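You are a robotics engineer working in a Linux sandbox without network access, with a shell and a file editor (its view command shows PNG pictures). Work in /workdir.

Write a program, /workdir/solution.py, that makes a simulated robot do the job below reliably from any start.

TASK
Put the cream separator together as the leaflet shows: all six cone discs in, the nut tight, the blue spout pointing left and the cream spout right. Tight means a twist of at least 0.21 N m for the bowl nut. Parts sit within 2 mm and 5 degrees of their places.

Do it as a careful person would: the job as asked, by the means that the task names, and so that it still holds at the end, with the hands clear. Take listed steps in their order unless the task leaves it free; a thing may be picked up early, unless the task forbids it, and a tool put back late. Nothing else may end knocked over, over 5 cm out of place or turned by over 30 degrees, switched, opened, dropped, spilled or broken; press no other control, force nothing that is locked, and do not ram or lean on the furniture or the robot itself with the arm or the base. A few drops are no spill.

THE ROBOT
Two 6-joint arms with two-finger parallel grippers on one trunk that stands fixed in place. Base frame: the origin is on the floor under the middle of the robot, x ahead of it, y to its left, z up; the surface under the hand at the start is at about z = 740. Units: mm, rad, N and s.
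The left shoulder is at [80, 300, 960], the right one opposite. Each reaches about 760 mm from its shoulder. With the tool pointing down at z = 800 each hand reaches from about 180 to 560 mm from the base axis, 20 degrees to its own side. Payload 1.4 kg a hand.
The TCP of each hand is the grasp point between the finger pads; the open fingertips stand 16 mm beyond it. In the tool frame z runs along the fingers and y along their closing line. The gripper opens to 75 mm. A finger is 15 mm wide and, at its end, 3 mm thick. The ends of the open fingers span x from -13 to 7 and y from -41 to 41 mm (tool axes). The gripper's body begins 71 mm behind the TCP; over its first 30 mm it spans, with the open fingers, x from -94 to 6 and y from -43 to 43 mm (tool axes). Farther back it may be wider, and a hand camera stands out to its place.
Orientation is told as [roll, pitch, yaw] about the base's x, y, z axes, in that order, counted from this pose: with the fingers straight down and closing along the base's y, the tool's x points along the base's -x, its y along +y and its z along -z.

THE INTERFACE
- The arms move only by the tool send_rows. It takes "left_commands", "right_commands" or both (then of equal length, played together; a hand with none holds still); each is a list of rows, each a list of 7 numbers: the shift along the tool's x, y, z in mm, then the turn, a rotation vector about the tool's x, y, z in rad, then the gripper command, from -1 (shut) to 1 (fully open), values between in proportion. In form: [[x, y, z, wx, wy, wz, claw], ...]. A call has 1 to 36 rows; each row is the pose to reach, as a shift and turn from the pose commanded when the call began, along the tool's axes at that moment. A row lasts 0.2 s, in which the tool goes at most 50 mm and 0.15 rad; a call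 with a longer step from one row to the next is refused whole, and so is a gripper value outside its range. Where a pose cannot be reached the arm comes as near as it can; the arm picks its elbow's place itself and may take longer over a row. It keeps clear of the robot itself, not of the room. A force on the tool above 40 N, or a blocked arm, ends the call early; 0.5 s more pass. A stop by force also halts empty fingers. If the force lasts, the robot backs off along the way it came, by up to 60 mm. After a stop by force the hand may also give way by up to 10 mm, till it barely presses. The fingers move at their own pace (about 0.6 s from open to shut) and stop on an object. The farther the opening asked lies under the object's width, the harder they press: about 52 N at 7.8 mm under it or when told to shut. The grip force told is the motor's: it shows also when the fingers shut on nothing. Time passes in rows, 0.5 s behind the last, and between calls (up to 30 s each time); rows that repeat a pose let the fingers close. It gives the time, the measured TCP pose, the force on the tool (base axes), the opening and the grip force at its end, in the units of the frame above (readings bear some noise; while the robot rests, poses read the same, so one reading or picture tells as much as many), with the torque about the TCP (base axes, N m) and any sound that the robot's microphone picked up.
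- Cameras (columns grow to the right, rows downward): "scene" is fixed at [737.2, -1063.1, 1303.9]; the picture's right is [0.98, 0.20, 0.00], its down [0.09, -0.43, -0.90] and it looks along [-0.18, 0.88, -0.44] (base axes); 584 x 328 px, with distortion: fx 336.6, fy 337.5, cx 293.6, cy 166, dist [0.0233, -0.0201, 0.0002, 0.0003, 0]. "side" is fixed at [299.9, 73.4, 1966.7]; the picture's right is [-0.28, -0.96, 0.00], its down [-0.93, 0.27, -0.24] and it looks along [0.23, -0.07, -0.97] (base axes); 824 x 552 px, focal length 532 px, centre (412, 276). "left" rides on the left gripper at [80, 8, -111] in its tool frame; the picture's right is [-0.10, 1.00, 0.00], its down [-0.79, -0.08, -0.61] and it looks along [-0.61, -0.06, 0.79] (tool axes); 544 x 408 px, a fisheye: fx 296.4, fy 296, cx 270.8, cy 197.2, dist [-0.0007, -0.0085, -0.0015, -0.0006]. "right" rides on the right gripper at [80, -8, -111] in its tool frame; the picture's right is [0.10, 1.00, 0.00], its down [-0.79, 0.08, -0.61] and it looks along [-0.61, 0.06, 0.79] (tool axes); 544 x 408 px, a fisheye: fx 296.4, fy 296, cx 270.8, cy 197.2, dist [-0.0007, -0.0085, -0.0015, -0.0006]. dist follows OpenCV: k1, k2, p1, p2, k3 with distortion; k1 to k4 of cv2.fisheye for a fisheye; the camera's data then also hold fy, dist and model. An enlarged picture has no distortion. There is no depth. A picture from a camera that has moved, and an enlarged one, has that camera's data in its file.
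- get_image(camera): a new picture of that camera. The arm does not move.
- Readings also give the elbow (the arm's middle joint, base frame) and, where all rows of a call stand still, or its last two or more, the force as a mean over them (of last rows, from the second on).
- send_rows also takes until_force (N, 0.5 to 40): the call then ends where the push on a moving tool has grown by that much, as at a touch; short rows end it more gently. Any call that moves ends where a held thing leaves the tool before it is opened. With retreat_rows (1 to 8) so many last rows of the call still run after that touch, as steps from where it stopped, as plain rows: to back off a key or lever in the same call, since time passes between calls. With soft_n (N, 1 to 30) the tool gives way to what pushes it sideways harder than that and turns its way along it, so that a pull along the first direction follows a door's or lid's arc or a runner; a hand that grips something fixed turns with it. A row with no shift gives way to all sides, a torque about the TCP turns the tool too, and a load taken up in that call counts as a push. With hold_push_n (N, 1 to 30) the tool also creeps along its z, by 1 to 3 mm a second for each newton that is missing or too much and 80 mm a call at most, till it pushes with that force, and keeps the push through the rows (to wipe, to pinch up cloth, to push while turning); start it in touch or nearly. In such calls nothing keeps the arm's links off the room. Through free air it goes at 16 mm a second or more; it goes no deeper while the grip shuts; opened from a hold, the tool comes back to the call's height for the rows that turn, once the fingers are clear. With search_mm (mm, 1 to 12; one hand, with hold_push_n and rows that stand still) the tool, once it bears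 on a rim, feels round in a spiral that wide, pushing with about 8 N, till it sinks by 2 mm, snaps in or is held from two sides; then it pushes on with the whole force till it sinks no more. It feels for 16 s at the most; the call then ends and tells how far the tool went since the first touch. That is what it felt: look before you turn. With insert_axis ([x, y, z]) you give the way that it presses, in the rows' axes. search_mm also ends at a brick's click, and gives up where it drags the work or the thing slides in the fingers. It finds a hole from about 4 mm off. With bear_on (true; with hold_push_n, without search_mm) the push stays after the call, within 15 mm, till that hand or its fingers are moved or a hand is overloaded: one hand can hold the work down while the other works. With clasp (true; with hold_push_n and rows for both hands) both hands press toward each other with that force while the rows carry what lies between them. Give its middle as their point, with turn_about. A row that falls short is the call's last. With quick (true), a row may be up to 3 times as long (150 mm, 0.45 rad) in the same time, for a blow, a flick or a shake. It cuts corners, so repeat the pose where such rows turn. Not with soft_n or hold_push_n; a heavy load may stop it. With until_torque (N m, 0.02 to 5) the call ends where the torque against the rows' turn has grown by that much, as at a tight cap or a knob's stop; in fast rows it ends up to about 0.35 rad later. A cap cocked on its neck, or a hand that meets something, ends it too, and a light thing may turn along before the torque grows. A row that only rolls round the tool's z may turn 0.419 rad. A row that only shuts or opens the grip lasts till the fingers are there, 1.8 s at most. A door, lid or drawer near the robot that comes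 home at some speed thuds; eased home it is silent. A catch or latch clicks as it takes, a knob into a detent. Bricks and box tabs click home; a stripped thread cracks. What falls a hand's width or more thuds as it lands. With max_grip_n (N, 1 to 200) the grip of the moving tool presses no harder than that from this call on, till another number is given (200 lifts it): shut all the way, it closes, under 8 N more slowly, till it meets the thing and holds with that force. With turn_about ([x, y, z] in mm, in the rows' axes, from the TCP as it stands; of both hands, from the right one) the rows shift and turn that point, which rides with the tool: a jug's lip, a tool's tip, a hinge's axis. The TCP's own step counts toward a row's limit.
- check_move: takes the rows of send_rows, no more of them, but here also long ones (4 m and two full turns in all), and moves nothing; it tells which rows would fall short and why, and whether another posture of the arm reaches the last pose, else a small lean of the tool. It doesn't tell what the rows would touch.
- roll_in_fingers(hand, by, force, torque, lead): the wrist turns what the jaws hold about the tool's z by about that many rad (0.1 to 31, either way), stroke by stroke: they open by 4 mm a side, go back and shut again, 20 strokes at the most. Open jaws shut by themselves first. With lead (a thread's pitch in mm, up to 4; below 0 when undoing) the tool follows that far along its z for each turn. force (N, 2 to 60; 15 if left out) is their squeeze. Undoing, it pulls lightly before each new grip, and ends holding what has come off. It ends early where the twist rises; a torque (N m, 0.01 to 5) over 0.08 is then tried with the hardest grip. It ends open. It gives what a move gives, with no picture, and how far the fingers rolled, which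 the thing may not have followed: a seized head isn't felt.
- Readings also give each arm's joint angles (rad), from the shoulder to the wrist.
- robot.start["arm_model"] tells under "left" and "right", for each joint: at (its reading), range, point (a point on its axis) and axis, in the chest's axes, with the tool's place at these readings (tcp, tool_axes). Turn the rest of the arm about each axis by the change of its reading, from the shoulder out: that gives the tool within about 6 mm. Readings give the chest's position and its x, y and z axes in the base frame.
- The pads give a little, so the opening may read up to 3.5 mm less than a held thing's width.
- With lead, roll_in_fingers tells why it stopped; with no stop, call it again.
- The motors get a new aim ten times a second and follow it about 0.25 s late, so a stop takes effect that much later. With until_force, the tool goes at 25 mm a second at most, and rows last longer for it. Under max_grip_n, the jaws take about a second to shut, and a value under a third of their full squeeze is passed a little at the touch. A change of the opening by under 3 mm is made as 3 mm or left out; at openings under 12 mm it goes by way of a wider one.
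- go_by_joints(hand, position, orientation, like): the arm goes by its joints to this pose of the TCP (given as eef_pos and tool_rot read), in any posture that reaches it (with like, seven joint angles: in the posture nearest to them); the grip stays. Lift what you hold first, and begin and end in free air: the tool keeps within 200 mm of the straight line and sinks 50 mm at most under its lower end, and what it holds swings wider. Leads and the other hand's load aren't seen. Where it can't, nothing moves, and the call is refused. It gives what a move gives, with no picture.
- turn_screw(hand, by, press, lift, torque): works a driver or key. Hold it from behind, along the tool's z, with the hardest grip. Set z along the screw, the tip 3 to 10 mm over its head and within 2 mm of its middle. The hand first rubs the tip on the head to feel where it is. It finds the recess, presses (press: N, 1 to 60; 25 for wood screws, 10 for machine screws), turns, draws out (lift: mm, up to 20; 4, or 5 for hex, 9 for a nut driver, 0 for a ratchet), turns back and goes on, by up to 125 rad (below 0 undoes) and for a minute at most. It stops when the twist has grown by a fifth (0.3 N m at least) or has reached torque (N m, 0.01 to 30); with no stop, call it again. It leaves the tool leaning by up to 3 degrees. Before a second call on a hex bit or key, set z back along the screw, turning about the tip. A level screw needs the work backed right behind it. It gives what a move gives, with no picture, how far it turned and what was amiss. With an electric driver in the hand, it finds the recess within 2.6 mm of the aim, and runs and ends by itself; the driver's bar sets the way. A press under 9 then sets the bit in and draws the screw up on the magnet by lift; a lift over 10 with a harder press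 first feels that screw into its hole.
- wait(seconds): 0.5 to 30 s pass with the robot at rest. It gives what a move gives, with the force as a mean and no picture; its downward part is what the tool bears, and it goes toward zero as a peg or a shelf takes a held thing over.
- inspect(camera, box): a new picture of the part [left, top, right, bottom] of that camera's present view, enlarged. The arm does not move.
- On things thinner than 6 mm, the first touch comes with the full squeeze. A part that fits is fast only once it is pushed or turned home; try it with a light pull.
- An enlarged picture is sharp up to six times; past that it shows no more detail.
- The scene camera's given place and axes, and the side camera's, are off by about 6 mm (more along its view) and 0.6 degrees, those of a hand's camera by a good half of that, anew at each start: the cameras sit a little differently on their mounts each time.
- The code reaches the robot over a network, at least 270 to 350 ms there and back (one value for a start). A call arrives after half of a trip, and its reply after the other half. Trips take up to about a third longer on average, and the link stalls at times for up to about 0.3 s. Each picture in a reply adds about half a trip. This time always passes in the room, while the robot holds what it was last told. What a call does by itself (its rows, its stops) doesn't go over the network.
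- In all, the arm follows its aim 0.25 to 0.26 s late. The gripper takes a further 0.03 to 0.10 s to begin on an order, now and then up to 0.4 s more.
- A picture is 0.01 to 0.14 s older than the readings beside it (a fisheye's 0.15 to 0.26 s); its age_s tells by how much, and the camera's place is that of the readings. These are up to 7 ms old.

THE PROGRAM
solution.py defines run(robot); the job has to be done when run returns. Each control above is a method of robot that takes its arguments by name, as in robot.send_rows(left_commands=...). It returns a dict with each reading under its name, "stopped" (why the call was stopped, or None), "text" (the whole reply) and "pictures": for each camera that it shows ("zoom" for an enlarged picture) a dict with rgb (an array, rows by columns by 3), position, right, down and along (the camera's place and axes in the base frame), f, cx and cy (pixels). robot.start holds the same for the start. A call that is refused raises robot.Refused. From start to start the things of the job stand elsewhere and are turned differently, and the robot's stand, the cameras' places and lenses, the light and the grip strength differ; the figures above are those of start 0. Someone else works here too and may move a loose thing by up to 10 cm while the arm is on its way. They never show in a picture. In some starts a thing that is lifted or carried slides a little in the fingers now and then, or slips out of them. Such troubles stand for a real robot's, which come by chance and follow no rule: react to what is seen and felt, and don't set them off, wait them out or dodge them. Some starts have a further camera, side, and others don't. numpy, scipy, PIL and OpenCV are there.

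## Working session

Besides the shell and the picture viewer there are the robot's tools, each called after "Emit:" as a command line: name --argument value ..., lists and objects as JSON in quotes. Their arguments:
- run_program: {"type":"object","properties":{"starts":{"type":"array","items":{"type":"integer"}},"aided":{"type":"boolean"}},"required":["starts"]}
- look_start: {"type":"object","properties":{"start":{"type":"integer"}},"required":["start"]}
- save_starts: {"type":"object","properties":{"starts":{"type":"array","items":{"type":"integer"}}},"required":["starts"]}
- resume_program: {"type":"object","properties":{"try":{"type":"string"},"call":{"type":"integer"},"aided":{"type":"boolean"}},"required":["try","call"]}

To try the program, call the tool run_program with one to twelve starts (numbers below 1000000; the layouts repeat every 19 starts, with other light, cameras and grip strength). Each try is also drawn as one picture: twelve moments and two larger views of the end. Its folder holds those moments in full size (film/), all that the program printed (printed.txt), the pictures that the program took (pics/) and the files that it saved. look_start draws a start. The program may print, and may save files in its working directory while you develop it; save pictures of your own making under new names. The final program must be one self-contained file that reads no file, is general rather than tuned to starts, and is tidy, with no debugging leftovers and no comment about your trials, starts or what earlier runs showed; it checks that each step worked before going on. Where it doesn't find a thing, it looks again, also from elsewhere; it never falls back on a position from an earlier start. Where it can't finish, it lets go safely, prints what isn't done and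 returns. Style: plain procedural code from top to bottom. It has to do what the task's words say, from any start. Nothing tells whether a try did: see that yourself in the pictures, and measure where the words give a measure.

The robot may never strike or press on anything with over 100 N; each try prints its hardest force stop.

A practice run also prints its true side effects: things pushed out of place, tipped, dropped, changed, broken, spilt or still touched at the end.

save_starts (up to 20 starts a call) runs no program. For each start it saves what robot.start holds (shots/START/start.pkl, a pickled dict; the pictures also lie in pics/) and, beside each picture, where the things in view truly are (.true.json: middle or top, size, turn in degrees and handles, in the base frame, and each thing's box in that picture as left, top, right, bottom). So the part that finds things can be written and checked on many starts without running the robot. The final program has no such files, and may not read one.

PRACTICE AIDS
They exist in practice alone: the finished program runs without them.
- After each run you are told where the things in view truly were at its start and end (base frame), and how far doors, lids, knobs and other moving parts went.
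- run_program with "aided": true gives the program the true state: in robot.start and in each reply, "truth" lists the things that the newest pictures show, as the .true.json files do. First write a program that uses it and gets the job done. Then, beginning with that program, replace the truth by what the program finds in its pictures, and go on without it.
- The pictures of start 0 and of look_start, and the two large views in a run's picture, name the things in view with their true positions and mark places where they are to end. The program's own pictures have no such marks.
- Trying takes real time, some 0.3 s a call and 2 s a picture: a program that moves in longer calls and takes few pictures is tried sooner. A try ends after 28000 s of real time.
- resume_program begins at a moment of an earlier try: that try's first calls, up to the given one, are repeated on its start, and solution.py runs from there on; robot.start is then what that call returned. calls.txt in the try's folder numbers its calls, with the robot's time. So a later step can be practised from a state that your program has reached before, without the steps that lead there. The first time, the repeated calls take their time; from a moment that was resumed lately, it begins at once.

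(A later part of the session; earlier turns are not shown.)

```bash
cd /workdir && cat src/10_planning.py src/11_handling.py src/12_job.py
```

```text
# ---------------------------------------------------------------- choosing grips

def grip(wall, low, top, opening, width, force, tilts, slant=0, lean=0):
    """wall: the radius at which the fingers pinch a wall (0: they take the part between them); low and top: the
    heights of the fingers' lowest corner and of the gripped face's top; slant: how far the part may lean on its way
    over the spindle; lean: that of the wall."""
    return SimpleNamespace(wall=wall, low=low, top=top, opening=opening, width=width, force=force,
                           tilts=np.array(tilts) * DEG, slant=slant * DEG, lean=lean * DEG)


GRIP = {
    'ring': grip(33.8, -3, 4, 18, 4.3, 10, (40, 44, 47, 50), slant=16),
    'disc': grip(0, -6.5, 1, 75, 58.5, 15, (38, 42, 45, 48, 51), slant=10),
    'necked disc': grip(0, 20, 36, 45, 23.8, 20, (40, 45, 50, 55)),
    'hood': grip(0, 53, 67, 55, 32.8, 30, (45, 50, 55, 60, 64)),
    'nut': grip(0, 3.5, 12, 43, 27.4, 20, (40, 43, 46, 49), slant=6),
    'milk spout': grip(60, 24, 42, 16, 4.5, 200, (45, 50, 55)),
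    'cream spout': grip(60, 24, 42, 16, 4.5, 200, (45, 50, 55)),
    'chamber': grip(34.5, 42, 56, 16, 4.5, 200, (50, 55, 59, 62)),
    'float': grip(0, 13, 25, 26, 11.5, 15, (42, 47, 51), slant=8),
    'can': grip(84.3, 64, 86, 18, 5, 200, (50, 55, 60, 65, 69), lean=5.5),
}
FINGER_CORNER = np.array([6.7, 0, 15])
TURNS = np.arange(36) * 10 * DEG

# Heights of each part's foot above the base's: on arriving over the spindle, at the places where it may catch on
# the way down (the last is where it is let go), and when it sits.
WAY_DOWN = {
    'ring': (204, [124], 108), **{name: (204, [163, 120 + 4 * n], 114 + 4 * n) for n, name in enumerate(DISCS)},
    'necked disc': (204, [163, 145], 137.5), 'hood': (204, [130, 116], 112), 'nut': (204, [186], 179),
    'milk spout': (204, [150, 98], 100), 'cream spout': (204, [160, 134], 136), 'chamber': (204, [170], 172),
    'float': (242, [201], 198), 'can': (242, [220, 210], 212),
}
POINTING = {'milk spout': np.pi / 2, 'cream spout': -np.pi / 2}


def on_axis(height):
    return pose(carry_points(part_pose('base'), [0, 0, height]))


def upright(T):
    return pose(T[:3, 3], spin(2, yaw_of(T)))


def grip_pose(kind, tilt, side=0, flat=False):
    """The tool's pose in the frame of a part, which may lie flat on a surface that the fingers can't pass."""
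    way = GRIP[kind]
    low = max(way.low, 0.3) if flat else way.low
    axes = spin(0, -side * way.lean) @ tool_axes(tilt, 0)
    ahead = max(0, (way.top - low) * np.tan(tilt) - 7) / 3
    return pose([ahead, side * way.wall, low] - axes @ FINGER_CORNER, axes)


def grips_of(kind, flat):
    """All grips on a part: a row for each tilt and side, a column for each turn round it."""
    first = [grip_pose(kind, tilt, side, flat) for tilt in GRIP[kind].tilts for side in ((1, -1) if GRIP[kind].wall else (0,))]
    return pose(axes=spin(2, TURNS)) @ np.array(first)[:, None]


def slanted(kind, T, grips, angle):
    """The tool's poses for grips on a part at T, tilted further by the angle about the part's top."""
    tools, top = T @ grips, carry_points(T, [0, 0, HEIGHT[kind]])
    yaw = np.arctan2(tools[..., 1, 2], tools[..., 0, 2])
    return pose(top, spin(2, yaw) @ spin(1, -angle) @ spin(2, -yaw)) @ shifted(tools, -top)


def effort(hand, kind, tools, highest, T, things):
    """What it costs in risk to hold a part at T with the tool in these poses, and to reach the highest ones."""
    margin = np.minimum(reach_margin(hand, tools), reach_margin(hand, highest))
    near, (tips, rest) = margin > 0, hand_balls(hand, GRIP[kind].opening)
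    apart = [(shape, P) for shape, P in things
             if shape == 'bar' or shape != 'board' and np.linalg.norm(P[:2, 3] - T[:2, 3]) > 15]
    room = np.minimum(gap(tools[near], rest, things), gap(tools[near], tips, apart, walls=False))
    margin[near] = np.minimum(margin[near], room - 4)
    return np.where(margin > 0, 6 / np.maximum(margin, 1e-3), np.inf) + 0.5 * joints_for(hand, tools)[0][..., 4] ** 2


def bench_effort(name, T, things):
    """The effort of each hand's grips on a part at T."""
    kind = kind_of(name)
    tools = T @ grips_of(kind, T[2, 3] < BOARD_TOP + 6)
    return np.array([effort(hand, kind, tools, raised(tools, 30), T, things) for hand in SIDE])


def base_effort(hand, name, grips, things):
    """The effort of setting a part on the base with these grips."""
    kind, (arrival, gates, _) = kind_of(name), WAY_DOWN[name]
    facing = pose(axes=spin(2, POINTING.get(name, 0.0)))
    T, above = on_axis(gates[-1]) @ facing, on_axis(arrival) @ facing
    costs = []
    for slant in {0.0, GRIP[kind].slant / 2, GRIP[kind].slant}:
        tools, highest = slanted(kind, T, grips, slant), slanted(kind, above, grips, slant + 4 * DEG)
        costs.append(effort(hand, kind, tools, highest, T, things) + 0.1 * slant / DEG)
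    return np.min(costs, 0)


def free_spots(name, things):
    """Places on the bench where a part can be set down, and what it costs for each way that it may point there."""
    kind = kind_of(name)
    balls, found = part_balls(kind, np.eye(4)), []
    for spot in GRID[::4, ::4].reshape(-1, 2):
        if cv2.pointPolygonTest(world.bench, tuple(spot), True) > 0.8 * RADIUS[kind]:
            turns = TURNS if name in POINTING else np.zeros(1)
            room = gap(pose([*spot, TABLE], spin(2, turns)), balls, things, walls=False) - 6
            if room.max() > 0:
                found.append((pose([*spot, TABLE]), np.where(room > 0, 6 / np.maximum(room, 1e-3), np.inf) + 0 * TURNS))
    return found


def plan(name):
    """The next move toward the base: a hand, its grip on the part, and the place on the bench where it is to go first
    (None for the base). Going by way of the bench turns a spout round, or passes a part to the other hand."""
    kind, things, T = kind_of(name), obstacles(name), upright(part_pose(name))
    grips = grips_of(kind, T[2, 3] < BOARD_TOP + 6)
    own = np.zeros((2, *grips.shape[:2]))
    if name in POINTING:
        room = [gap(grips, np.vstack(hand_balls(hand, GRIP[kind].opening)), [('tube', TUBE)], walls=False) for hand in SIDE]
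        own = np.where(np.array(room) > 8, 0, np.inf)
    picking = bench_effort(name, T, things) + own
    direct = np.array([base_effort(hand, name, grips, things) for hand in SIDE])
    if name not in POINTING:
        direct = direct.min(2, keepdims=True) + own
    holding, targets = direct, np.full(direct.shape, None)
    if np.min(picking + direct) > 5 and np.isfinite(picking).any():
        spots = free_spots(name, things)
        efforts = np.array([bench_effort(name, spot, things) for spot, _ in spots]).reshape(-1, *own.shape)
        efforts = np.stack([np.roll(efforts, -turn, -1) + own for turn in range(len(TURNS))], 1).reshape(-1, *own.shape)
        places = [spot @ pose(axes=spin(2, yaw)) for spot, _ in spots for yaw in TURNS]
        for _ in range(3 if spots else 0):
            onward = 3 + (efforts + holding).min((1, 2, 3)) + np.ravel([cost for _, cost in spots])
            relay = efforts + onward[:, None, None, None]
            holding, targets = np.minimum(direct, relay.min(0)), np.where(relay.min(0) < direct, relay.argmin(0), None)
    best = np.unravel_index(np.argmin(picking + holding), own.shape)
    if not np.isfinite((picking + holding)[best]):
        return None
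    return SimpleNamespace(hand=list(SIDE)[best[0]], grip=grips[best[1:]], cost=(picking + holding)[best],
                           spot=None if targets[best] is None else places[targets[best]])


# ---------------------------------------------------------------- handling the parts

SEEN = 0.42


def look(hand, *names, wide=False):
    """Takes one picture, and tells for each of the parts whether it shows near its believed place."""
    picture = take_picture(hand, None if wide else zoom_box(hand, names))
    return [observe(picture, name, SEEN) >= SEEN for name in names]


def parking(hand):
    return pose([280, 480 * SIDE[hand], 1000], tool_axes(20 * DEG, 15 * DEG * SIDE[hand]))


def park(hand):
    if np.linalg.norm(difference(parking(hand), tool_pose(hand))[:3]) > 40:
        travel(hand, parking(hand))


def use(hand):
    park('left' if hand == 'right' else 'right')


def holds(hand, name):
    width = GRIP[kind_of(name)].width
    return max(width - 4, 0.4 * width) < world.arms[hand].opening < width + 4


def foot_of(name):
    return part_pose(name)[2, 3] - part_pose('base')[2, 3]


def below(name):
    """The base and the last part on it that shows, by which the hand finds its way there."""
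    parts = [other for other in ORDER[1:ORDER.index(name)] if other not in ('nut', 'float')]
    return (['base'] if ORDER.index(name) < ORDER.index('cream spout') else []) + parts[-1:]


def let_go(hand, name):
    """Eases off whatever the hand presses on, opens, and rises till the fingers are clear."""
    arm, way = world.arms[hand], GRIP[kind_of(name)]
    arm.sag = np.zeros(6)
    send(hand, [arm.read] * 2)
    T = part_pose(name)
    set_grip(hand, way.width + 10)
    believe(name, None, T, spread_of(2, 4, 2, 2))
    move(hand, drawn_in(hand, raised(tool_pose(hand), way.top - way.low + 25)), step=15)


def lose(hand, name):
    print(f'The {kind_of(name)} has left the fingers.')
    del world.parts[name]
    set_grip(hand, GRIP[kind_of(name)].opening)


def take(hand, name, grip):
    """Picks a part up, and finds how it sits in the fingers."""
    way, on_base = GRIP[kind_of(name)], world.parts[name].on == 'base'

    def tool(height):
        return raised(upright(part_pose(name)) @ grip, height)

    use(hand)
    travel(hand, drawn_in(hand, tool(75)), way.opening)
    loosen(name, spread_of(3, 2, 0.5, 2))
    if not look(hand, name, wide=True)[0]:
        del world.parts[name]
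        return False
    if reach_margin(hand, tool(0)) < -1:
        return False
    move(hand, tool(way.top - way.low + 10), step=25)
    look(hand, name)
    move(hand, tool(0), step=10)
    settle(hand, tool(0))
    set_grip(hand, 0, way.force)
    if not holds(hand, name):
        let_go(hand, name)
        return False
    rise = max(10, WAY_DOWN[name][0] - foot_of(name)) if on_base else 40
    believe(name, hand, inverse(tool_pose(hand)) @ part_pose(name), spread_of(1.5, 1.5, 3, 2))
    move(hand, drawn_in(hand, raised(tool_pose(hand), rise)), step=12)
    if not holds(hand, name):
        lose(hand, name)
        return False
    if not look(hand, name)[0]:
        loosen(name, spread_of(4, 4, 8, 5))
        look(hand, name)
    return True


def carry(hand, name, goal):
    """Takes the held part to a pose of the tool; False if it slips out on the way."""
    for _ in range(3):
        arrived = travel(hand, goal)
        if not holds(hand, name):
            lose(hand, name)
            return False
        if arrived:
            break
    return True


def set_down(hand, name, spot):
    """Sets the held part on the bench, pointing as the spot does if the hand can turn so far."""
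    kind, grip = kind_of(name), inverse(local_pose(name))
    spot = raised(spot, max(0, 1 - carry_points(grip, FINGER_CORNER)[2]))
    if name not in POINTING:
        tools = spot @ pose(axes=spin(2, TURNS)) @ grip
        spot = spot @ pose(axes=spin(2, TURNS[np.argmin(effort(hand, kind, tools, raised(tools, 30), spot, obstacles()))]))
    if carry(hand, name, drawn_in(hand, raised(spot @ grip, 35))):
        move(hand, raised(spot @ grip, -1), step=10, free=False)
        let_go(hand, name)
        T = upright(part_pose(name))
        believe(name, None, raised(T, TABLE - T[2, 3]), spread_of(4, 0.5, 0.3, 2))


def over_base(hand, name, yaw, height):
    """The tool's pose that has the held part on the spindle's line, slanted no more than the reach demands."""
    kind, T = kind_of(name), on_axis(height) @ pose(axes=spin(2, yaw))
    for slant in np.arange(0, GRIP[kind].slant + 7 * DEG, DEG):
        tool = slanted(kind, T, inverse(local_pose(name)), slant)
        if joints_for(hand, tool)[1] > 7:
            break
    return tool


def lower(hand, name, yaw, height):
    """Lowers the held part to a height; where it catches, it is pressed lightly and nudged to all sides."""
    for sideways, down in ((0, 0), (1.5, 1.5), (2.5, 2), (3.5, 3)):
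        if sideways:
            forces = [(sideways * np.cos(2.83 * (k // 2)), sideways * np.sin(2.83 * (k // 2)), -down) for k in range(20)]
            follow(hand, [over_base(hand, name, yaw, foot_of(name))] * 22, np.array(forces + [(0, 0, -down)] * 2))
        move(hand, over_base(hand, name, yaw, height), step=9, free=False)
        if foot_of(name) < height + 4.5 or not holds(hand, name):
            return True
    return False


def set_on(hand, name):
    """Brings the held part over the spindle, lines it up by sight, lowers it and lets go."""
    arrival, gates, _ = WAY_DOWN[name]
    yaw = POINTING.get(name)
    if yaw is None:
        grips = pose(axes=spin(2, TURNS)) @ inverse(local_pose(name))
        yaw = TURNS[np.argmin(base_effort(hand, name, grips, obstacles()))]
    if not carry(hand, name, over_base(hand, name, yaw, arrival)):
        return
    for _ in range(3):
        for _ in range(3):
            loosen(name, spread_of(1.5, 1.5, 2, 2))
            seen = look(hand, name, *below(name))
            goal = over_base(hand, name, yaw, arrival)
            near = np.linalg.norm(difference(goal, tool_pose(hand))[:2]) < 4
            settle(hand, goal)
            if near and seen[0] and any(seen[1:]):
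                break
        if all(lower(hand, name, yaw, height) for height in gates):
            break
        move(hand, over_base(hand, name, yaw, arrival), step=12)
    let_go(hand, name)


def sits(hand, name):
    """Looks where a part that was let go over the spindle has come to rest, and tells whether that is its place."""
    seat, T = WAY_DOWN[name][2] + 9 * (name == 'nut'), inverse(part_pose('base')) @ part_pose(name)
    fall = max(0, T[2, 3] - seat)
    believe(name, 'base', pose([0, 0, seat], spin(2, yaw_of(T))), spread_of(0.7, 1.5, 1.5, 3))
    if name in ('milk spout', 'cream spout', 'float'):
        travel(hand, view_of(hand, on_axis(seat + 20)[:3, 3]))
    picture = take_picture(hand, zoom_box(hand, [name, *below(name)]))
    for other in below(name):
        observe(picture, other, SEEN)
    if observe(picture, name, SEEN) < SEEN:
        believe(name, 'base', pose([0, 0, seat + fall / 2 + 5], spin(2, yaw_of(T))), spread_of(3, fall / 2 + 8, 5, 5))
        if observe(picture, name, SEEN) < SEEN:
            del world.parts[name]
            return False
    T = local_pose(name)
    return (np.linalg.norm(T[:2, 3]) < 2 and abs(T[2, 3] - seat) < 2 and lean_of(T) < 3.5 * DEG
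            and abs(wrap(yaw_of(T) - POINTING.get(name, yaw_of(T)))) < 2.5 * DEG)


def view_of(hand, point):
    """A pose from which the hand's camera looks down on a point, past the fingers."""
    way = point - shoulder(hand)
    heading = np.arctan2(way[1], way[0])
    axes = tool_axes(38 * DEG, heading)
    return drawn_in(hand, pose(point + spin(2, heading) @ [-220, 0, 140] - axes @ CAMERA_ON_HAND, axes))


def nut_tool(foot, heading):
    return on_axis(foot) @ pose(axes=spin(2, heading)) @ grip_pose('nut', 75 * DEG)


def widest_swing(hand):
    """The headings, clockwise, through which a hand can best carry the nut round."""
    headings = np.arange(140, -141, -5) * DEG
    seat = WAY_DOWN['nut'][2]
    costs = effort(hand, 'nut', nut_tool(seat, headings), nut_tool(seat + 20, headings), on_axis(seat), obstacles('nut'))
    for count in range(26, 7, -1):
        sums = np.convolve(np.minimum(costs, 1e3), np.ones(count), 'valid')
        first = np.argmin(sums)
        if costs[first:first + count].max() < 3:
            return headings[first:first + count]
    return headings[:0]


def tighten():
    """Screws the nut down stroke by stroke, till it stands on the hood and turns no further."""
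    swings = {hand: widest_swing(hand) for hand in SIDE}
    hand = max(SIDE, key=lambda hand: len(swings[hand]))
    arm, swing, seat = world.arms[hand], swings[hand], WAY_DOWN['nut'][2]
    if not len(swing):
        return False
    use(hand)
    foot = foot_of('nut')
    travel(hand, nut_tool(foot + 20, swing[-1]), 50)
    look(hand, 'hood', 'nut')
    move(hand, nut_tool(foot, swing[-1]), step=10)
    for stroke in range(45):
        follow(hand, [nut_tool(foot, heading) for heading in np.linspace(yaw_of(tool_pose(hand) @ inverse(grip_pose('nut', 75 * DEG))), swing[0], 18)[1:]])
        if stroke == 0:
            look(hand, 'hood', 'nut')
        settle(hand, nut_tool(foot, swing[0]))
        set_grip(hand, 0, 30)
        if not holds(hand, 'nut'):
            break
        free = follow(hand, nut_tool(foot, swing[1:]), np.tile([0, 0, -1.5], (len(swing), 1)), until_torque=0.3)
        resists = not free or arm.opening > GRIP['nut'].width + 0.6
        arm.sag = np.zeros(6)
        send(hand, [arm.read] * 2)
        set_grip(hand, 50)
        foot = max(seat, foot - 2 * (swing[0] - swing[-1]) / (2 * np.pi))
        believe('nut', 'base', pose([0, 0, foot]), spread_of(0.3, 1.5, 0.5))
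        if resists or stroke % 4 == 3:
            look(hand, 'hood', 'nut')
            foot = foot_of('nut')
            if resists and foot < foot_of('hood') + HEIGHT['hood'] + 1.2:
                move(hand, raised(tool_pose(hand), 25), step=12)
                return True
    set_grip(hand, 50)
    move(hand, raised(tool_pose(hand), 25), step=12)
    return False


# ---------------------------------------------------------------- the job

# Where a hand goes to look over the bench: x, y toward its own side, z, tilt and heading toward its own side.
FIRST_VIEWS = [(350, 330, 1030, 12, 15), (340, 230, 1030, 18, -35), (360, 300, 1020, 36, -12)]
OTHER_VIEWS = [(430, 380, 1050, 25, 25), (440, 180, 1080, 30, -30), (300, 150, 1000, 8, -40)]


def survey(views):
    pictures = []
    for hand in SIDE:
        use(hand)
        for x, y, z, tilt, heading in views:
            travel(hand, pose([x, y * SIDE[hand], z], tool_axes(tilt * DEG, heading * DEG * SIDE[hand])))
            pictures.append(mask_hand(take_picture(hand)))
    return pictures


def first_look():
    """Finds how the cameras sit, the base and the parts."""
    pictures = []
    for hand, arm in world.arms.items():
        pictures.append(dict(world.robot.start['pictures'][hand], hand=hand, stance=stance(), opening=arm.opening))
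        observe_fingers(pictures[-1])
        anchor(hand)
    for hand in SIDE:
        for x, y, z, tilt, heading in FIRST_VIEWS:
            move(hand, pose([x, y * SIDE[hand], z], tool_axes(tilt * DEG, heading * DEG * SIDE[hand])))
            pictures.append(take_picture(hand))
        observe_fingers(pictures[-3])
        move(hand, parking(hand))
    pictures = [mask_hand(picture) for picture in pictures]
    if not find_base(pictures):
        return False
    find_missing(pictures)
    note_fixtures()
    discs = sorted((world.parts[name] for name in DISCS if name in world.parts), key=lambda part: part.T[0, 3])
    for name, part in zip(DISCS, discs):
        world.parts[name], world.slots[name] = part, part.slot
    return True


def find_again(name):
    for views in (FIRST_VIEWS, OTHER_VIEWS):
        find_missing(survey(views))
        if name in world.parts:
            return True
    return False


def fit(name):
    """Gets one part into its place."""
    for _ in range(9):
        if name not in world.parts and not find_again(name):
            return False
        step = plan(name)
        if step is None:
            return False
        if not take(step.hand, name, step.grip):
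            continue
        if step.spot is not None:
            set_down(step.hand, name, step.spot)
            continue
        set_on(step.hand, name)
        if name in world.parts and sits(step.hand, name):
            return name != 'nut' or tighten()
    return False


def run(robot):
    start_belief(robot)
    left_to_do = list(ORDER)
    if first_look():
        while left_to_do and fit(left_to_do[0]):
            left_to_do.pop(0)
        for hand in SIDE:
            park(hand)
    print('Not done: ' + ', '.join(left_to_do) if left_to_do else 'The separator is put together.')
```

```bash
cd /workdir && cat dev/dbg.py dev/full.py dev/mk.sh dev/sub.py dev/plan1.py dev/det3.py dev/lay.py dev/show.py; ls runs | tail; ls runs/028_start0 | head -40
```

```text
# ---- development aids (never part of the final program)
import pickle, time, functools
NAME={'sealing ring':'ring','cone disc':'disc','bowl hood':'hood','bowl nut':'nut','float chamber':'chamber','milk can':'can'}
DBG=SimpleNamespace(n=0,save=True,quiet=False,moves=False,log=[],calls=0,last=None,lines=[],depth=0,echo=False,clock=0,truth=False)
np.set_printoptions(suppress=True,precision=1,linewidth=170)
def say(*a):
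    line=' '.join(str(x) for x in a); DBG.lines.append('[%d] '%DBG.calls+'  '*DBG.depth+line)
    if DBG.echo: print(DBG.lines[-1])
    else: open('trace.txt','a').write(DBG.lines[-1]+'\n')
def true_things(tr):
    out=[]
    for t in tr:
        k=NAME.get(t['name'],t['name'])
        if k not in SECTION: continue
        y=t['yaw']*DEG; c=np.array(t['centre'][:2])
        if k.endswith('spout'): c=c-37*np.array([np.cos(y),np.sin(y)])
        out.append([k,pose([*c,t['foot_top_z'][0]],spin(2,y)),t])
    return out
_match=match
def match(picture,expected,prior,edges_at):
    r=_match(picture,expected,prior,edges_at); DBG.match=(r[0],expected,edges_at); return r
_observe=observe
def observe(picture,name,need=0.5):
    fit=_observe(picture,name,need); T,E,edges_at=DBG.match
    if DBG.quiet: return fit
    DBG.n+=1; W=eye_pose(picture)@T
    say('see#%d'%DBG.n,picture['hand'][0],'z' if picture.get('model') is None else 'w',name,'fit %.2f'%fit,'OK' if fit>=need else 'NO','at',W[:3,3],'axis',W[:2,2]/DEG,*(['yaw %.1f'%(yaw_of(W)/DEG)] if 'spout' in name else []),'inno',difference(T,E)[:3])
    if DBG.save:
        im=(255*(picture['rgb']/255.)**0.7).astype(np.uint8)
        for u in drawn(picture,T,edges_at(T,5))[0]: cv2.circle(im,(int(u[0]*8),int(u[1]*8)),6,(0,255,0) if fit>=need else (255,0,0),-1,cv2.LINE_AA,3)
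        im=np.ascontiguousarray(im[::-1,::-1]); cv2.putText(im,'%d %s %.2f'%(DBG.n,name,fit),(4,16),0,0.55,(255,255,0),1)
        cv2.imwrite('see_%03d.jpg'%DBG.n,im[...,::-1],[1,80])
    return fit
def tell(hand,what=''):
    a=world.arms[hand]; T=tool_pose(hand)
    say(what,hand[0],'tcp',T[:3,3],'open %.1f'%a.opening,'F',a.force,'M',np.round(a.torque*100))
def truth_now(*kinds):
    r=world.robot.get_image(camera='side' if 'side' in world.robot.start['pictures'] else 'scene')
    for k,T,t in true_things(r.get('truth',[])):
        if k in kinds: say('TRUE',k,T[:3,3],'top',t['foot_top_z'][1],'tilt',t['tilt'],'yaw',t['yaw'])
def snap(tag,cam='scene',X=None,half=25):
    p=world.robot.start['pictures'][cam]; c=project(p,carry_points(inverse(camera_pose(p)),np.array(X,float)))
    im=world.robot.inspect(camera=cam,box=[int(c[0]-half),int(c[1]-half),int(c[0]+half),int(c[1]+half)])['pictures']['zoom']['rgb']
    cv2.imwrite('snap_%s.jpg'%tag,(255*(im/255.)**0.7).astype(np.uint8)[...,::-1])
def checkpoint(tag):
    d={k:v for k,v in vars(world).items() if k!='robot'}; d['_start']=world.robot.start; d['_calls']=DBG.calls
    d['_start']={k:v for k,v in d['_start'].items() if k!='pictures'}|{'pictures':{c:{k:v for k,v in p.items() if k!='rgb'} for c,p in d['_start']['pictures'].items()}}
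    pickle.dump(d,open('world_%03d.pkl'%DBG.calls,'wb')); say('CHECKPOINT',tag)
class Counted:
    def __init__(s,robot,start=None): s.r=robot; s.start=start or robot.start; s.Refused=robot.Refused
    def __getattr__(s,k):
        f=getattr(s.r,k)
        def g(**kw):
            DBG.calls+=1; r=f(**kw); DBG.last=r; DBG.clock=r.get('clock',DBG.clock)
            if r.get('stopped'): say('STOPPED',r['stopped'])
            if r.get('sound'): say('SOUND',r['sound'])
            if k=='wait': say('wait')
            return r
        return g
def restore(robot,path):
    d=pickle.load(open(path,'rb')); DBG.calls=d.pop('_calls'); st=d.pop('_start'); vars(world).update(d); world.robot=Counted(robot,st)
    if 'left_eef_pos' in robot.start: note(robot.start)
def short(x):
    if isinstance(x,SimpleNamespace): return '{'+' '.join('%s=%s'%(k,'%.0f'%(v/DEG) if k in('tilt','heading','slant') else short(v)) for k,v in vars(x).items())+'}'
    if isinstance(x,np.ndarray): return '<%s y%.0f>'%(x[:3,3].round(),yaw_of(x)/DEG) if x.shape==(4,4) else str(x) if x.size<8 else '..'
    if isinstance(x,(float,np.floating)): return '%.1f'%x
    if isinstance(x,(list,tuple)): return '('+','.join(short(v) for v in x[:4])+')'
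    if isinstance(x,dict): return '..'
    return getattr(x,'__name__',None) or str(x)
def traced(name,quiet=False,after=None,before=None):
    if name not in globals(): return
    f=globals()[name]
    def g(*a,**k):
        if before: before(*a,**k)
        say('>',name,*map(short,a)); DBG.depth+=1; q=DBG.quiet; DBG.quiet=q or quiet
        try: r=f(*a,**k)
        finally: DBG.depth-=1; DBG.quiet=q
        if r is not None: say('<',name,short(r))
        if after: after(r,*a,**k)
        return r
    globals()[name]=g
def watched(name,after):
    if name not in globals(): return
    f=globals()[name]
    def g(*a,**k):
        r=f(*a,**k); after(r,*a,**k); return r
    globals()[name]=g
# ---- tracing of the whole job
DBG.save=True
def _pl(r,name):
    if r is not None:
        G=upright(part_pose(name))@r.grip; say('PLAN',name,r.hand,'tilt %.0f head %.0f cost %.1f'%(np.arccos(-G[2,2])/DEG,np.arctan2(G[1,2],G[0,2])/DEG,r.cost),'spot',None if r.spot is None else short(r.spot),'slack %.0f'%joints_for(r.hand,G)[1])
    else: say('PLAN',name,'NONE')
watched('plan',_pl)
watched('set_grip',lambda r,h,o,f=200: o==0 and tell(h,'gripped'))
watched('lower',lambda r,h,n,y,z: tell(h,'lowered %s to %.0f is %.1f off %s lean %.1f'%(r,z,foot_of(n),part_pose(n)[:2,3]-on_axis(foot_of(n))[:2,3],lean_of(part_pose(n))/DEG)))
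_follow=follow
def follow(hand,path,forces=None,opening=None,**o):
    r=_follow(hand,path,forces,opening,**o)
    if forces is not None: tell(hand,('stroke' if o else 'wiggled')+' %s'%r)
    return r
def _si(r,h,n):
    say('SITS',n,r,*((local_pose(n)[:3,3],'lean %.1f yaw %.1f'%(lean_of(local_pose(n))/DEG,yaw_of(local_pose(n))/DEG)) if n in world.parts else ()))
watched('sits',_si)
def _ro(r,h,g,o):
    poses=np.array([T for a,b in zip([tool_pose(h)]+r,r) for T in between(a,b,15,0.1)]); n=held_by(h); balls=np.vstack(hand_balls(h,o)+((part_balls(kind_of(n),local_pose(n)),) if n else ()))
    g=gap(poses,balls,obstacles()); m=reach_margin(h,poses).min()
    if g.min()<10 or m<0: say('route',h[0],[tuple(T[:3,3].round().astype(int).tolist()) for T in r],'gap %.0f (ends %.0f %.0f) reach %.1f'%(g.min(),g[0],g[-1],m))
watched('route',_ro)
for n in ('take','set_on','set_down','tighten','find_again','draw_near'): traced(n)
traced('first_look',quiet=True,after=lambda r:say('missing',[n for n in ORDER if n not in world.parts]))
traced('find_missing',quiet=True)
traced('fit',before=lambda n:(checkpoint(n+' clock %.0f'%DBG.clock)))
_run=run
def run(robot):
    _run(Counted(robot)); say('END clock',DBG.clock); print('calls',DBG.calls,'clock',DBG.clock,'pics',DBG.n)
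#!/bin/bash
cd /workdir
cat src/[0-9]*.py dev/dbg.py "$@" > solution.py
def sub(path,*pairs):
    path='/workdir/'+path; s=open(path).read()
    for a,b in pairs:
        if isinstance(a,tuple): i=s.index(a[0]); a=s[i:s.index(a[1],i+1)] if a[1] else s[i:]
        assert s.count(a)==1,(path,s.count(a),a)
        s=s.replace(a,b)
    open(path,'w').write(s)
from core import *; load(g=globals())
exec(open('/workdir/dev/dbg.py').read())
DBG.echo=True
def setup(L):
    vars(world).update(pickle.load(open('/workdir/tmp/found%d.pkl'%L,'rb')))
    for h,a in world.arms.items(): world.mean[a.plays]=0
    if part_pose('ring')[2,3]<755: believe('ring',None,pose([404,325,760]),spread_of(1,1,1))
    note_fixtures()
def desc(p,T):
    G=T@p.grip; return '%s t%d h%d c%.1f'%(p.hand[0].upper(),round(np.arccos(-G[2,2])/DEG),round(np.arctan2(G[1,2],G[0,2])/DEG),p.cost)
if __name__=='__main__':
  for L in map(int,sys.argv[1:]):
    setup(L); out=[]; t0=time.time()
    for name in ORDER:
        s=name[:5]+':'
        for k in range(4):
            p=plan(name)
            if p is None:
                s+=' NONE'; T=upright(part_pose(name)); k=kind_of(name); tools=T@grips_of(k,True)
                for h in SIDE:
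                    sl=joints_for(h,tools)[1]; tips,rest=hand_balls(h,GRIP[k].opening); ok=gap(tools,rest,obstacles(name))>4
                    s+=' %s slack %.0f free %.0f'%(h[0],sl.max(),np.where(ok,sl,-999).max())
                break
            s+=' '+desc(p,upright(part_pose(name)))
            if p.spot is None: break
            s+=' ->(%d,%d)'%tuple(p.spot[:2,3]); believe(name,None,p.spot,spread_of(1,1,1))
        believe(name,'base',pose([0,0,WAY_DOWN[name][2]],spin(2,POINTING.get(name,0.))),spread_of(1,1,1))
        if 'NONE' in s or '->' in s or p.cost>4.6: out.append(s)
    print(L,'%.0fs'%(time.time()-t0),' | '.join(out),flush=True)
from core import *; load('01','02','03','04','05','06','07',g=globals())
exec(open('/workdir/dev/dbg.py').read())
from lay import layout
DBG.save=False; DBG.quiet=True; DBG.echo=True
np.set_printoptions(precision=1)
_b=borne_out
def borne_out(p,n):
    c=np.median([c for c in (colour_of(q,n) for q in p) if c is not None],0) if n!='base' else np.zeros(3); DBG.f=[]
    r=_b(p,n); DBG.rej+=[n]*(not r); COLS.append((kind_of(n),r,c,sorted(DBG.f)[-2:])); return r
COLS=[]; _o=observe
def observe(p,n,need=0.5):
    f=_o(p,n,need); DBG.f.append(f); return f
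for d in sorted(glob.glob('/workdir/runs/02[56]_start*'))[int(sys.argv[1])::2]:
    s=int(d.split('start')[1]); W,pics=pickle.load(open(d+'/survey.pkl','rb')); vars(world).update(W); t0=time.time(); true=layout(s%19); DBG.rej=[]
    SLOTS=56; world.slots={n:new_slot() for n in ['base',*ORDER]}
    for p in pics[:3]+pics[5:6]: observe_fingers(p)
    for p in pics: mask_hand(p)
    ok=find_base(pics); find_missing(pics); err={}
    for n in world.parts:
        if n!='base':
            P=part_pose(n); T=min([T for k,T in true if k==kind_of(n)],key=lambda T:np.linalg.norm(T[:3,3]-P[:3,3])); err[n]=np.linalg.norm(T[:3,3]-P[:3,3])+('spout' in n)*abs(wrap(yaw_of(P)-yaw_of(T)))/DEG
    w=max(err,key=err.get)
    print(s,ok,'missing',[n for n in ORDER if n not in world.parts],'worst',w,'%.1f'%err[w],'rejected',DBG.rej,'time',round(time.time()-t0),*[world.mean[a.offsets]/DEG for a in world.arms.values()],flush=True)
    pickle.dump({k:v for k,v in vars(world).items()},open('/workdir/tmp/found%d.pkl'%(s%19),'wb'))
pickle.dump(COLS,open('/workdir/tmp/cols%s.pkl'%sys.argv[1],'wb'))
from core import *; load('01','02','03','04','05','06','07','08',g=globals())
exec(open('/workdir/dev/dbg.py').read())
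from base import truth, STARTS
def layout(L):
    seen=[]
    for s in STARTS:
        if s%19!=L: continue
        for k,T,t in true_things(truth(s)):
            if not any(k==k2 and np.linalg.norm(T[:3,3]-T2[:3,3])<25 for k2,T2 in seen): seen.append((k,T))
    return seen
def board(L):
    for s in STARTS:
        if s%19==L:
            for t in truth(s):
                if t['name']=='peg board': return t
if __name__=='__main__':
    for L in range(19):
        seen=layout(L); r=lambda T:'%d/%d'%(np.hypot(T[0,3]-60,T[1,3]-300),np.hypot(T[0,3]-60,T[1,3]+300))
        print(L,len(seen),' '.join('%s(%d,%d%s)%s'%(k[:5],T[0,3],T[1,3],',y%d'%(yaw_of(T)/DEG) if 'spout' in k else '',r(T)) for k,T in sorted(seen,key=lambda a:a[0]) if k!='disc'))
        print('      discs',' '.join(r(T) for k,T in seen if k=='disc'))
    print({t['name'] for s in STARTS for t in truth(s)})
import sys,cv2,numpy as np,glob
sys.path.insert(0,'/workdir/dev')
from base import montage
d=sorted(glob.glob('/workdir/runs/'+sys.argv[1]+'*'))[0]; size=int(sys.argv[2]); ims=[]
for a in sys.argv[3:]:
    f=f'{d}/see_{int(a):03d}.jpg' if a.isdigit() else f'{d}/snap_{a}.jpg' if '.' not in a else f'{d}/{a}'
    im=cv2.imread(f)[...,::-1]; k=size/max(im.shape[:2]); ims.append(cv2.resize(im,None,fx=k,fy=k,interpolation=cv2.INTER_AREA))
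montage(ims,min(len(ims),1400//size),'/workdir/tmp/a.png')
026_start31
026_start32
026_start33
026_start34
026_start35
026_start36
026_start37
027_start34
028_start0
028_start6
calls.txt
film
film.png
pics
printed.txt
see_001.jpg
see_002.jpg
see_003.jpg
see_004.jpg
see_005.jpg
see_006.jpg
see_007.jpg
see_008.jpg
see_009.jpg
see_010.jpg
see_011.jpg
see_012.jpg
see_013.jpg
see_014.jpg
see_015.jpg
see_016.jpg
see_017.jpg
see_018.jpg
see_019.jpg
see_020.jpg
see_021.jpg
see_022.jpg
see_023.jpg
see_024.jpg
see_025.jpg
see_026.jpg
see_027.jpg
see_028.jpg
see_029.jpg
see_030.jpg
see_031.jpg
see_032.jpg
see_033.jpg
see_034.jpg
see_035.jpg
```

View /workdir/runs/028_start0/film.png

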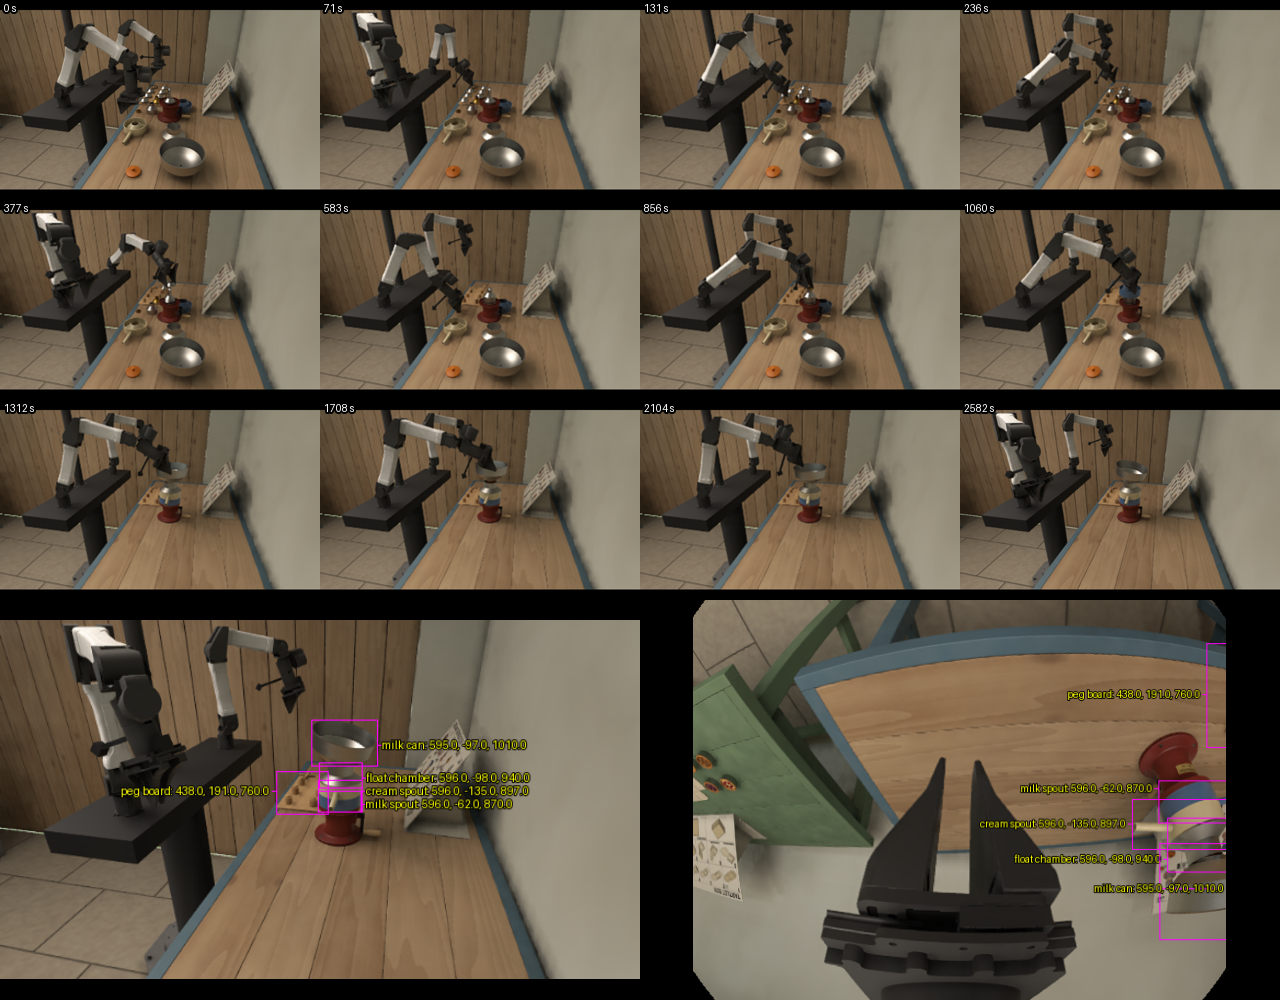

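```bash
cd /workdir && cat runs/028_start0/printed.txt; ls runs/028_start0 | grep -v see_; sed -n '1,60p' runs/028_start0/calls.txt; cat runs/028_start6/trace.txt | cut -c1-170 | sed -n '1,70p'
```

```text
The milk spout has left the fingers.
The cream spout has left the fingers.
Not done: can
calls 886 clock 2581.9 pics 281
calls.txt
film
film.png
pics
printed.txt
solution.py
trace.txt
world_016.pkl
world_036.pkl
world_058.pkl
world_079.pkl
world_101.pkl
world_120.pkl
world_140.pkl
world_160.pkl
world_183.pkl
world_203.pkl
world_301.pkl
world_369.pkl
world_411.pkl
world_428.pkl
world_447.pkl
1 1.0 s go_by_joints
2 2.1 s go_by_joints
3 5.6 s send_rows
4 5.9 s get_image
5 10.8 s send_rows
6 11.1 s get_image
7 15.0 s send_rows
8 15.3 s get_image
9 19.4 s send_rows
10 22.8 s send_rows
11 23.2 s get_image
12 28.0 s send_rows
13 28.3 s get_image
14 32.1 s send_rows
15 32.4 s get_image
16 36.5 s send_rows
17 56.7 s send_rows
18 57.0 s get_image
19 60.3 s send_rows
20 60.6 s inspect
21 63.6 s send_rows
22 65.9 s send_rows
23 68.1 s send_rows
24 70.8 s send_rows
25 74.2 s send_rows
26 74.6 s inspect
27 82.5 s send_rows
28 85.1 s send_rows
29 85.4 s inspect
30 88.3 s send_rows
31 90.5 s send_rows
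32 96.0 s send_rows
33 97.2 s send_rows
34 98.8 s send_rows
35 101.9 s send_rows
36 102.3 s inspect
37 110.4 s send_rows
38 117.4 s send_rows
39 117.7 s get_image
40 121.0 s send_rows
41 121.3 s inspect
42 124.5 s send_rows
43 127.9 s send_rows
44 131.4 s send_rows
45 131.7 s inspect
46 140.1 s send_rows
47 140.5 s inspect
48 143.1 s send_rows
49 145.3 s send_rows
50 147.5 s send_rows
51 151.4 s send_rows
52 157.3 s send_rows
53 159.7 s send_rows
54 163.8 s send_rows
55 165.0 s send_rows
56 166.4 s send_rows
57 169.4 s send_rows
58 169.8 s inspect
59 177.7 s send_rows
60 178.0 s get_image
[0] > first_look
[16]   > find_missing (..,..,..,..)
[16] < first_look True
[16] missing []
[16] CHECKPOINT ring clock 36
[16] > fit ring
[16]   PLAN ring left tilt 50 head 40 cost 4.2 spot None slack 228
[16]   > take left ring <[ 17. -30.  12.] y-140>
[18]     see#1 l w ring fit 0.96 OK at [458.1 346.5 761. ] axis [-0. -0.] inno [-1.7  1.8  1.3]
[20]     see#2 l z ring fit 0.98 OK at [458.2 346.5 761. ] axis [-0.1 -0.1] inno [-0.   0.2  0. ]
[23]     gripped l tcp [476.  316.8 773.3] open 4.0 F [ 1.5 -0.6  0. ] M [-2. -1. -3.]
[25]     see#3 l z ring fit 0.96 OK at [459.6 346.4 803.1] axis [ 2.8 -4.1] inno [-0.2  2.3  1.5]
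[25]   < take True
[25]   > set_on left ring
[28]     see#4 l z ring fit 0.94 OK at [ 596.1 -101.2  943.4] axis [-7.8  5. ] inno [ 0.2 -0.4  1.3]
[28]     see#5 l z base fit 0.92 OK at [ 595.5 -100.3  740.9] axis [-0.2  0.2] inno [-1.2  7.1  0.1]
[30]     lowered True to 124 is 126.0 off [ 0.8 -0.6] lean 4.5 l tcp [ 572.5 -125.2  879.4] open 3.6 F [-0.5  0.2  0.7] M [ 3. -3.  1.]
[34]   see#6 l z base fit 0.81 OK at [ 595.6 -100.2  740.6] axis [-0.2  0.2] inno [ 1.8  2.8 -1.5]
[34]   see#7 l z ring fit 0.54 OK at [595.9 -99.4 847.3] axis [-0.8 -1.1] inno [ 1.2 -0.7 -0.2]
[34]   SITS ring True [  0.3   0.9 107.3] lean 1.3 yaw -70.3
[34] < fit True
[34] CHECKPOINT disc 1 clock 97
[34] > fit disc 1
[34]   PLAN disc 1 right tilt 45 head 40 cost 0.6 spot None slack 150
[34]   > take right disc 1 <[-4. -4.  9.] y-140>
[37]     see#8 r w disc 1 fit 0.78 OK at [427.4  84.7 760.3] axis [-0.2 -0.2] inno [0.2 2.  3.9]
[39]     see#9 r z disc 1 fit 0.81 OK at [427.3  84.6 760.3] axis [-0.4 -0.3] inno [ 0.1  0.2 -0.1]
[41]     gripped r tcp [423.6  80.5 768.8] open 59.1 F [-0.3  0.1  1.3] M [-2.  0. -1.]
[43]     see#10 r z disc 1 fit 0.93 OK at [427.5  83.3 798. ] axis [-0.2  0. ] inno [-0.6  0.2  0.3]
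[43]   < take True
[43]   > set_on right disc 1
[45]     see#11 r z disc 1 fit 0.88 OK at [596.2 -99.6 943.9] axis [-0.  -0.1] inno [ 0.  -0.5  0.3]
[45]     see#12 r z base fit 0.84 OK at [ 595.6 -100.6  740.8] axis [-0.5 -0.1] inno [0.2 3.1 0.1]
[49]     wiggled True r tcp [ 586.1 -104.3  915.6] open 59.1 F [2.6 0.6 0.6] M [-7. 15. -3.]
[50]     lowered True to 163 is 161.0 off [-2.3 -0.5] lean 0.5 r tcp [ 587.4 -103.1  910. ] open 59.1 F [-1.1 -0.2 -0.3] M [-1.  3. -4.]
[51]     lowered True to 120 is 122.4 off [-0.4  0.6] lean 0.1 r tcp [ 589.4 -102.   871.4] open 59.1 F [0.4 0.2 0.5] M [-2.  5.  7.]
[55]   see#13 r z base fit 0.78 OK at [ 595.6 -100.5  740.5] axis [-0.5 -0. ] inno [-0.7  2.6  0.3]
[55]   see#14 r z disc 1 fit 0.77 OK at [ 594.5 -100.6  854.9] axis [1.2 0.8] inno [ 0.1  0.9 -1.3]
[55]   SITS disc 1 True [ -0.6  -0.1 114.7] lean 1.7 yaw -21.3
[55] < fit True
[55] CHECKPOINT disc 2 clock 161
[55] > fit disc 2
[55]   PLAN disc 2 right tilt 42 head 50 cost 0.6 spot None slack 66
[55]   > take right disc 2 <[-3. -4.  9.] y-130>
[57]     see#15 r w disc 2 fit 0.83 OK at [436.2 171.9 758.7] axis [0.  0.2] inno [ 0.5 -1.8  1.6]
[59]     see#16 r z disc 2 fit 0.85 OK at [435.9 171.6 758.9] axis [-0.3 -0.2] inno [ 0.2  0.4 -0.7]
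[61]     gripped r tcp [433.2 167.8 768.7] open 58.1 F [-0.2 -0.6  0.2] M [-2.  0.  0.]
[63]     see#17 r z disc 2 fit 0.90 OK at [435.3 170.2 796. ] axis [-0.2 -0.1] inno [ 0.  -0.  -0.3]
[63]   < take True
[63]   > set_on right disc 2
[66]     see#18 r z disc 2 fit 0.90 OK at [595.6 -99.3 940.8] axis [-0.1  0. ] inno [ 0.  -0.1  0.5]
[66]     see#19 r z base fit 0.85 OK at [ 595.5 -100.6  740.8] axis [-0.5 -0. ] inno [ 0.2  2.2 -0.6]
[66]     see#20 r z disc 1 fit 0.78 OK at [ 594.3 -100.6  855.2] axis [1.2 0.7] inno [ 0.   0.6 -0.8]
[68]     lowered True to 163 is 164.9 off [-0.2  0.6] lean 0.2 r tcp [ 590.3 -101.8  915.1] open 58.1 F [-1.4 -1.3 -0.9] M [2. 0. 2.]
[69]     lowered True to 124 is 126.4 off [1.1 0.1] lean 0.2 r tcp [ 591.8 -102.3  876.6] open 58.1 F [ 0.5 -1.   0.7] M [-2.  5.  0.]
[73]   see#21 r z base fit 0.78 OK at [ 595.6 -100.5  740.6] axis [-0.5 -0.1] inno [-0.2  1.9 -0.1]
[73]   see#22 r z disc 1 fit 0.68 OK at [ 594.  -100.7  855.6] axis [1.1 0.5] inno [-0.   1.2 -1.2]
[73]   see#23 r z disc 2 fit 0.90 OK at [ 594.7 -100.2  858.2] axis [0.6 0.4] inno [ 0.4  0.  -0.4]
[73]   SITS disc 2 True [ -0.4   0.2 118. ] lean 1.0 yaw -30.5
[73] < fit True
[73] CHECKPOINT disc 3 clock 208
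[73] > fit disc 3
[73]   PLAN disc 3 right tilt 51 head 50 cost 1.1 spot None slack 22
[73]   > take right disc 3 <[-4. -5.  8.] y-130>
[76]     see#24 r w disc 3 fit 0.83 OK at [446.7 258.1 758.9] axis [-0.1 -0.1] inno [-1.4 -2.2 -0.1]
[78]     see#25 r z disc 3 fit 0.83 OK at [446.5 258.1 758.9] axis [-0.2 -0.3] inno [ 0.5 -0.  -0.1]
[80]     gripped r tcp [442.1 253.1 766.7] open 58.4 F [-0.6 -1.2  1.2] M [ 2. -3.  0.]
[82]     see#26 r z disc 3 fit 0.97 OK at [445.8 258.2 797.2] axis [ 1.5 -1.7] inno [0.5 0.9 0.3]
[82]   < take True
[82]   > set_on right disc 3
```

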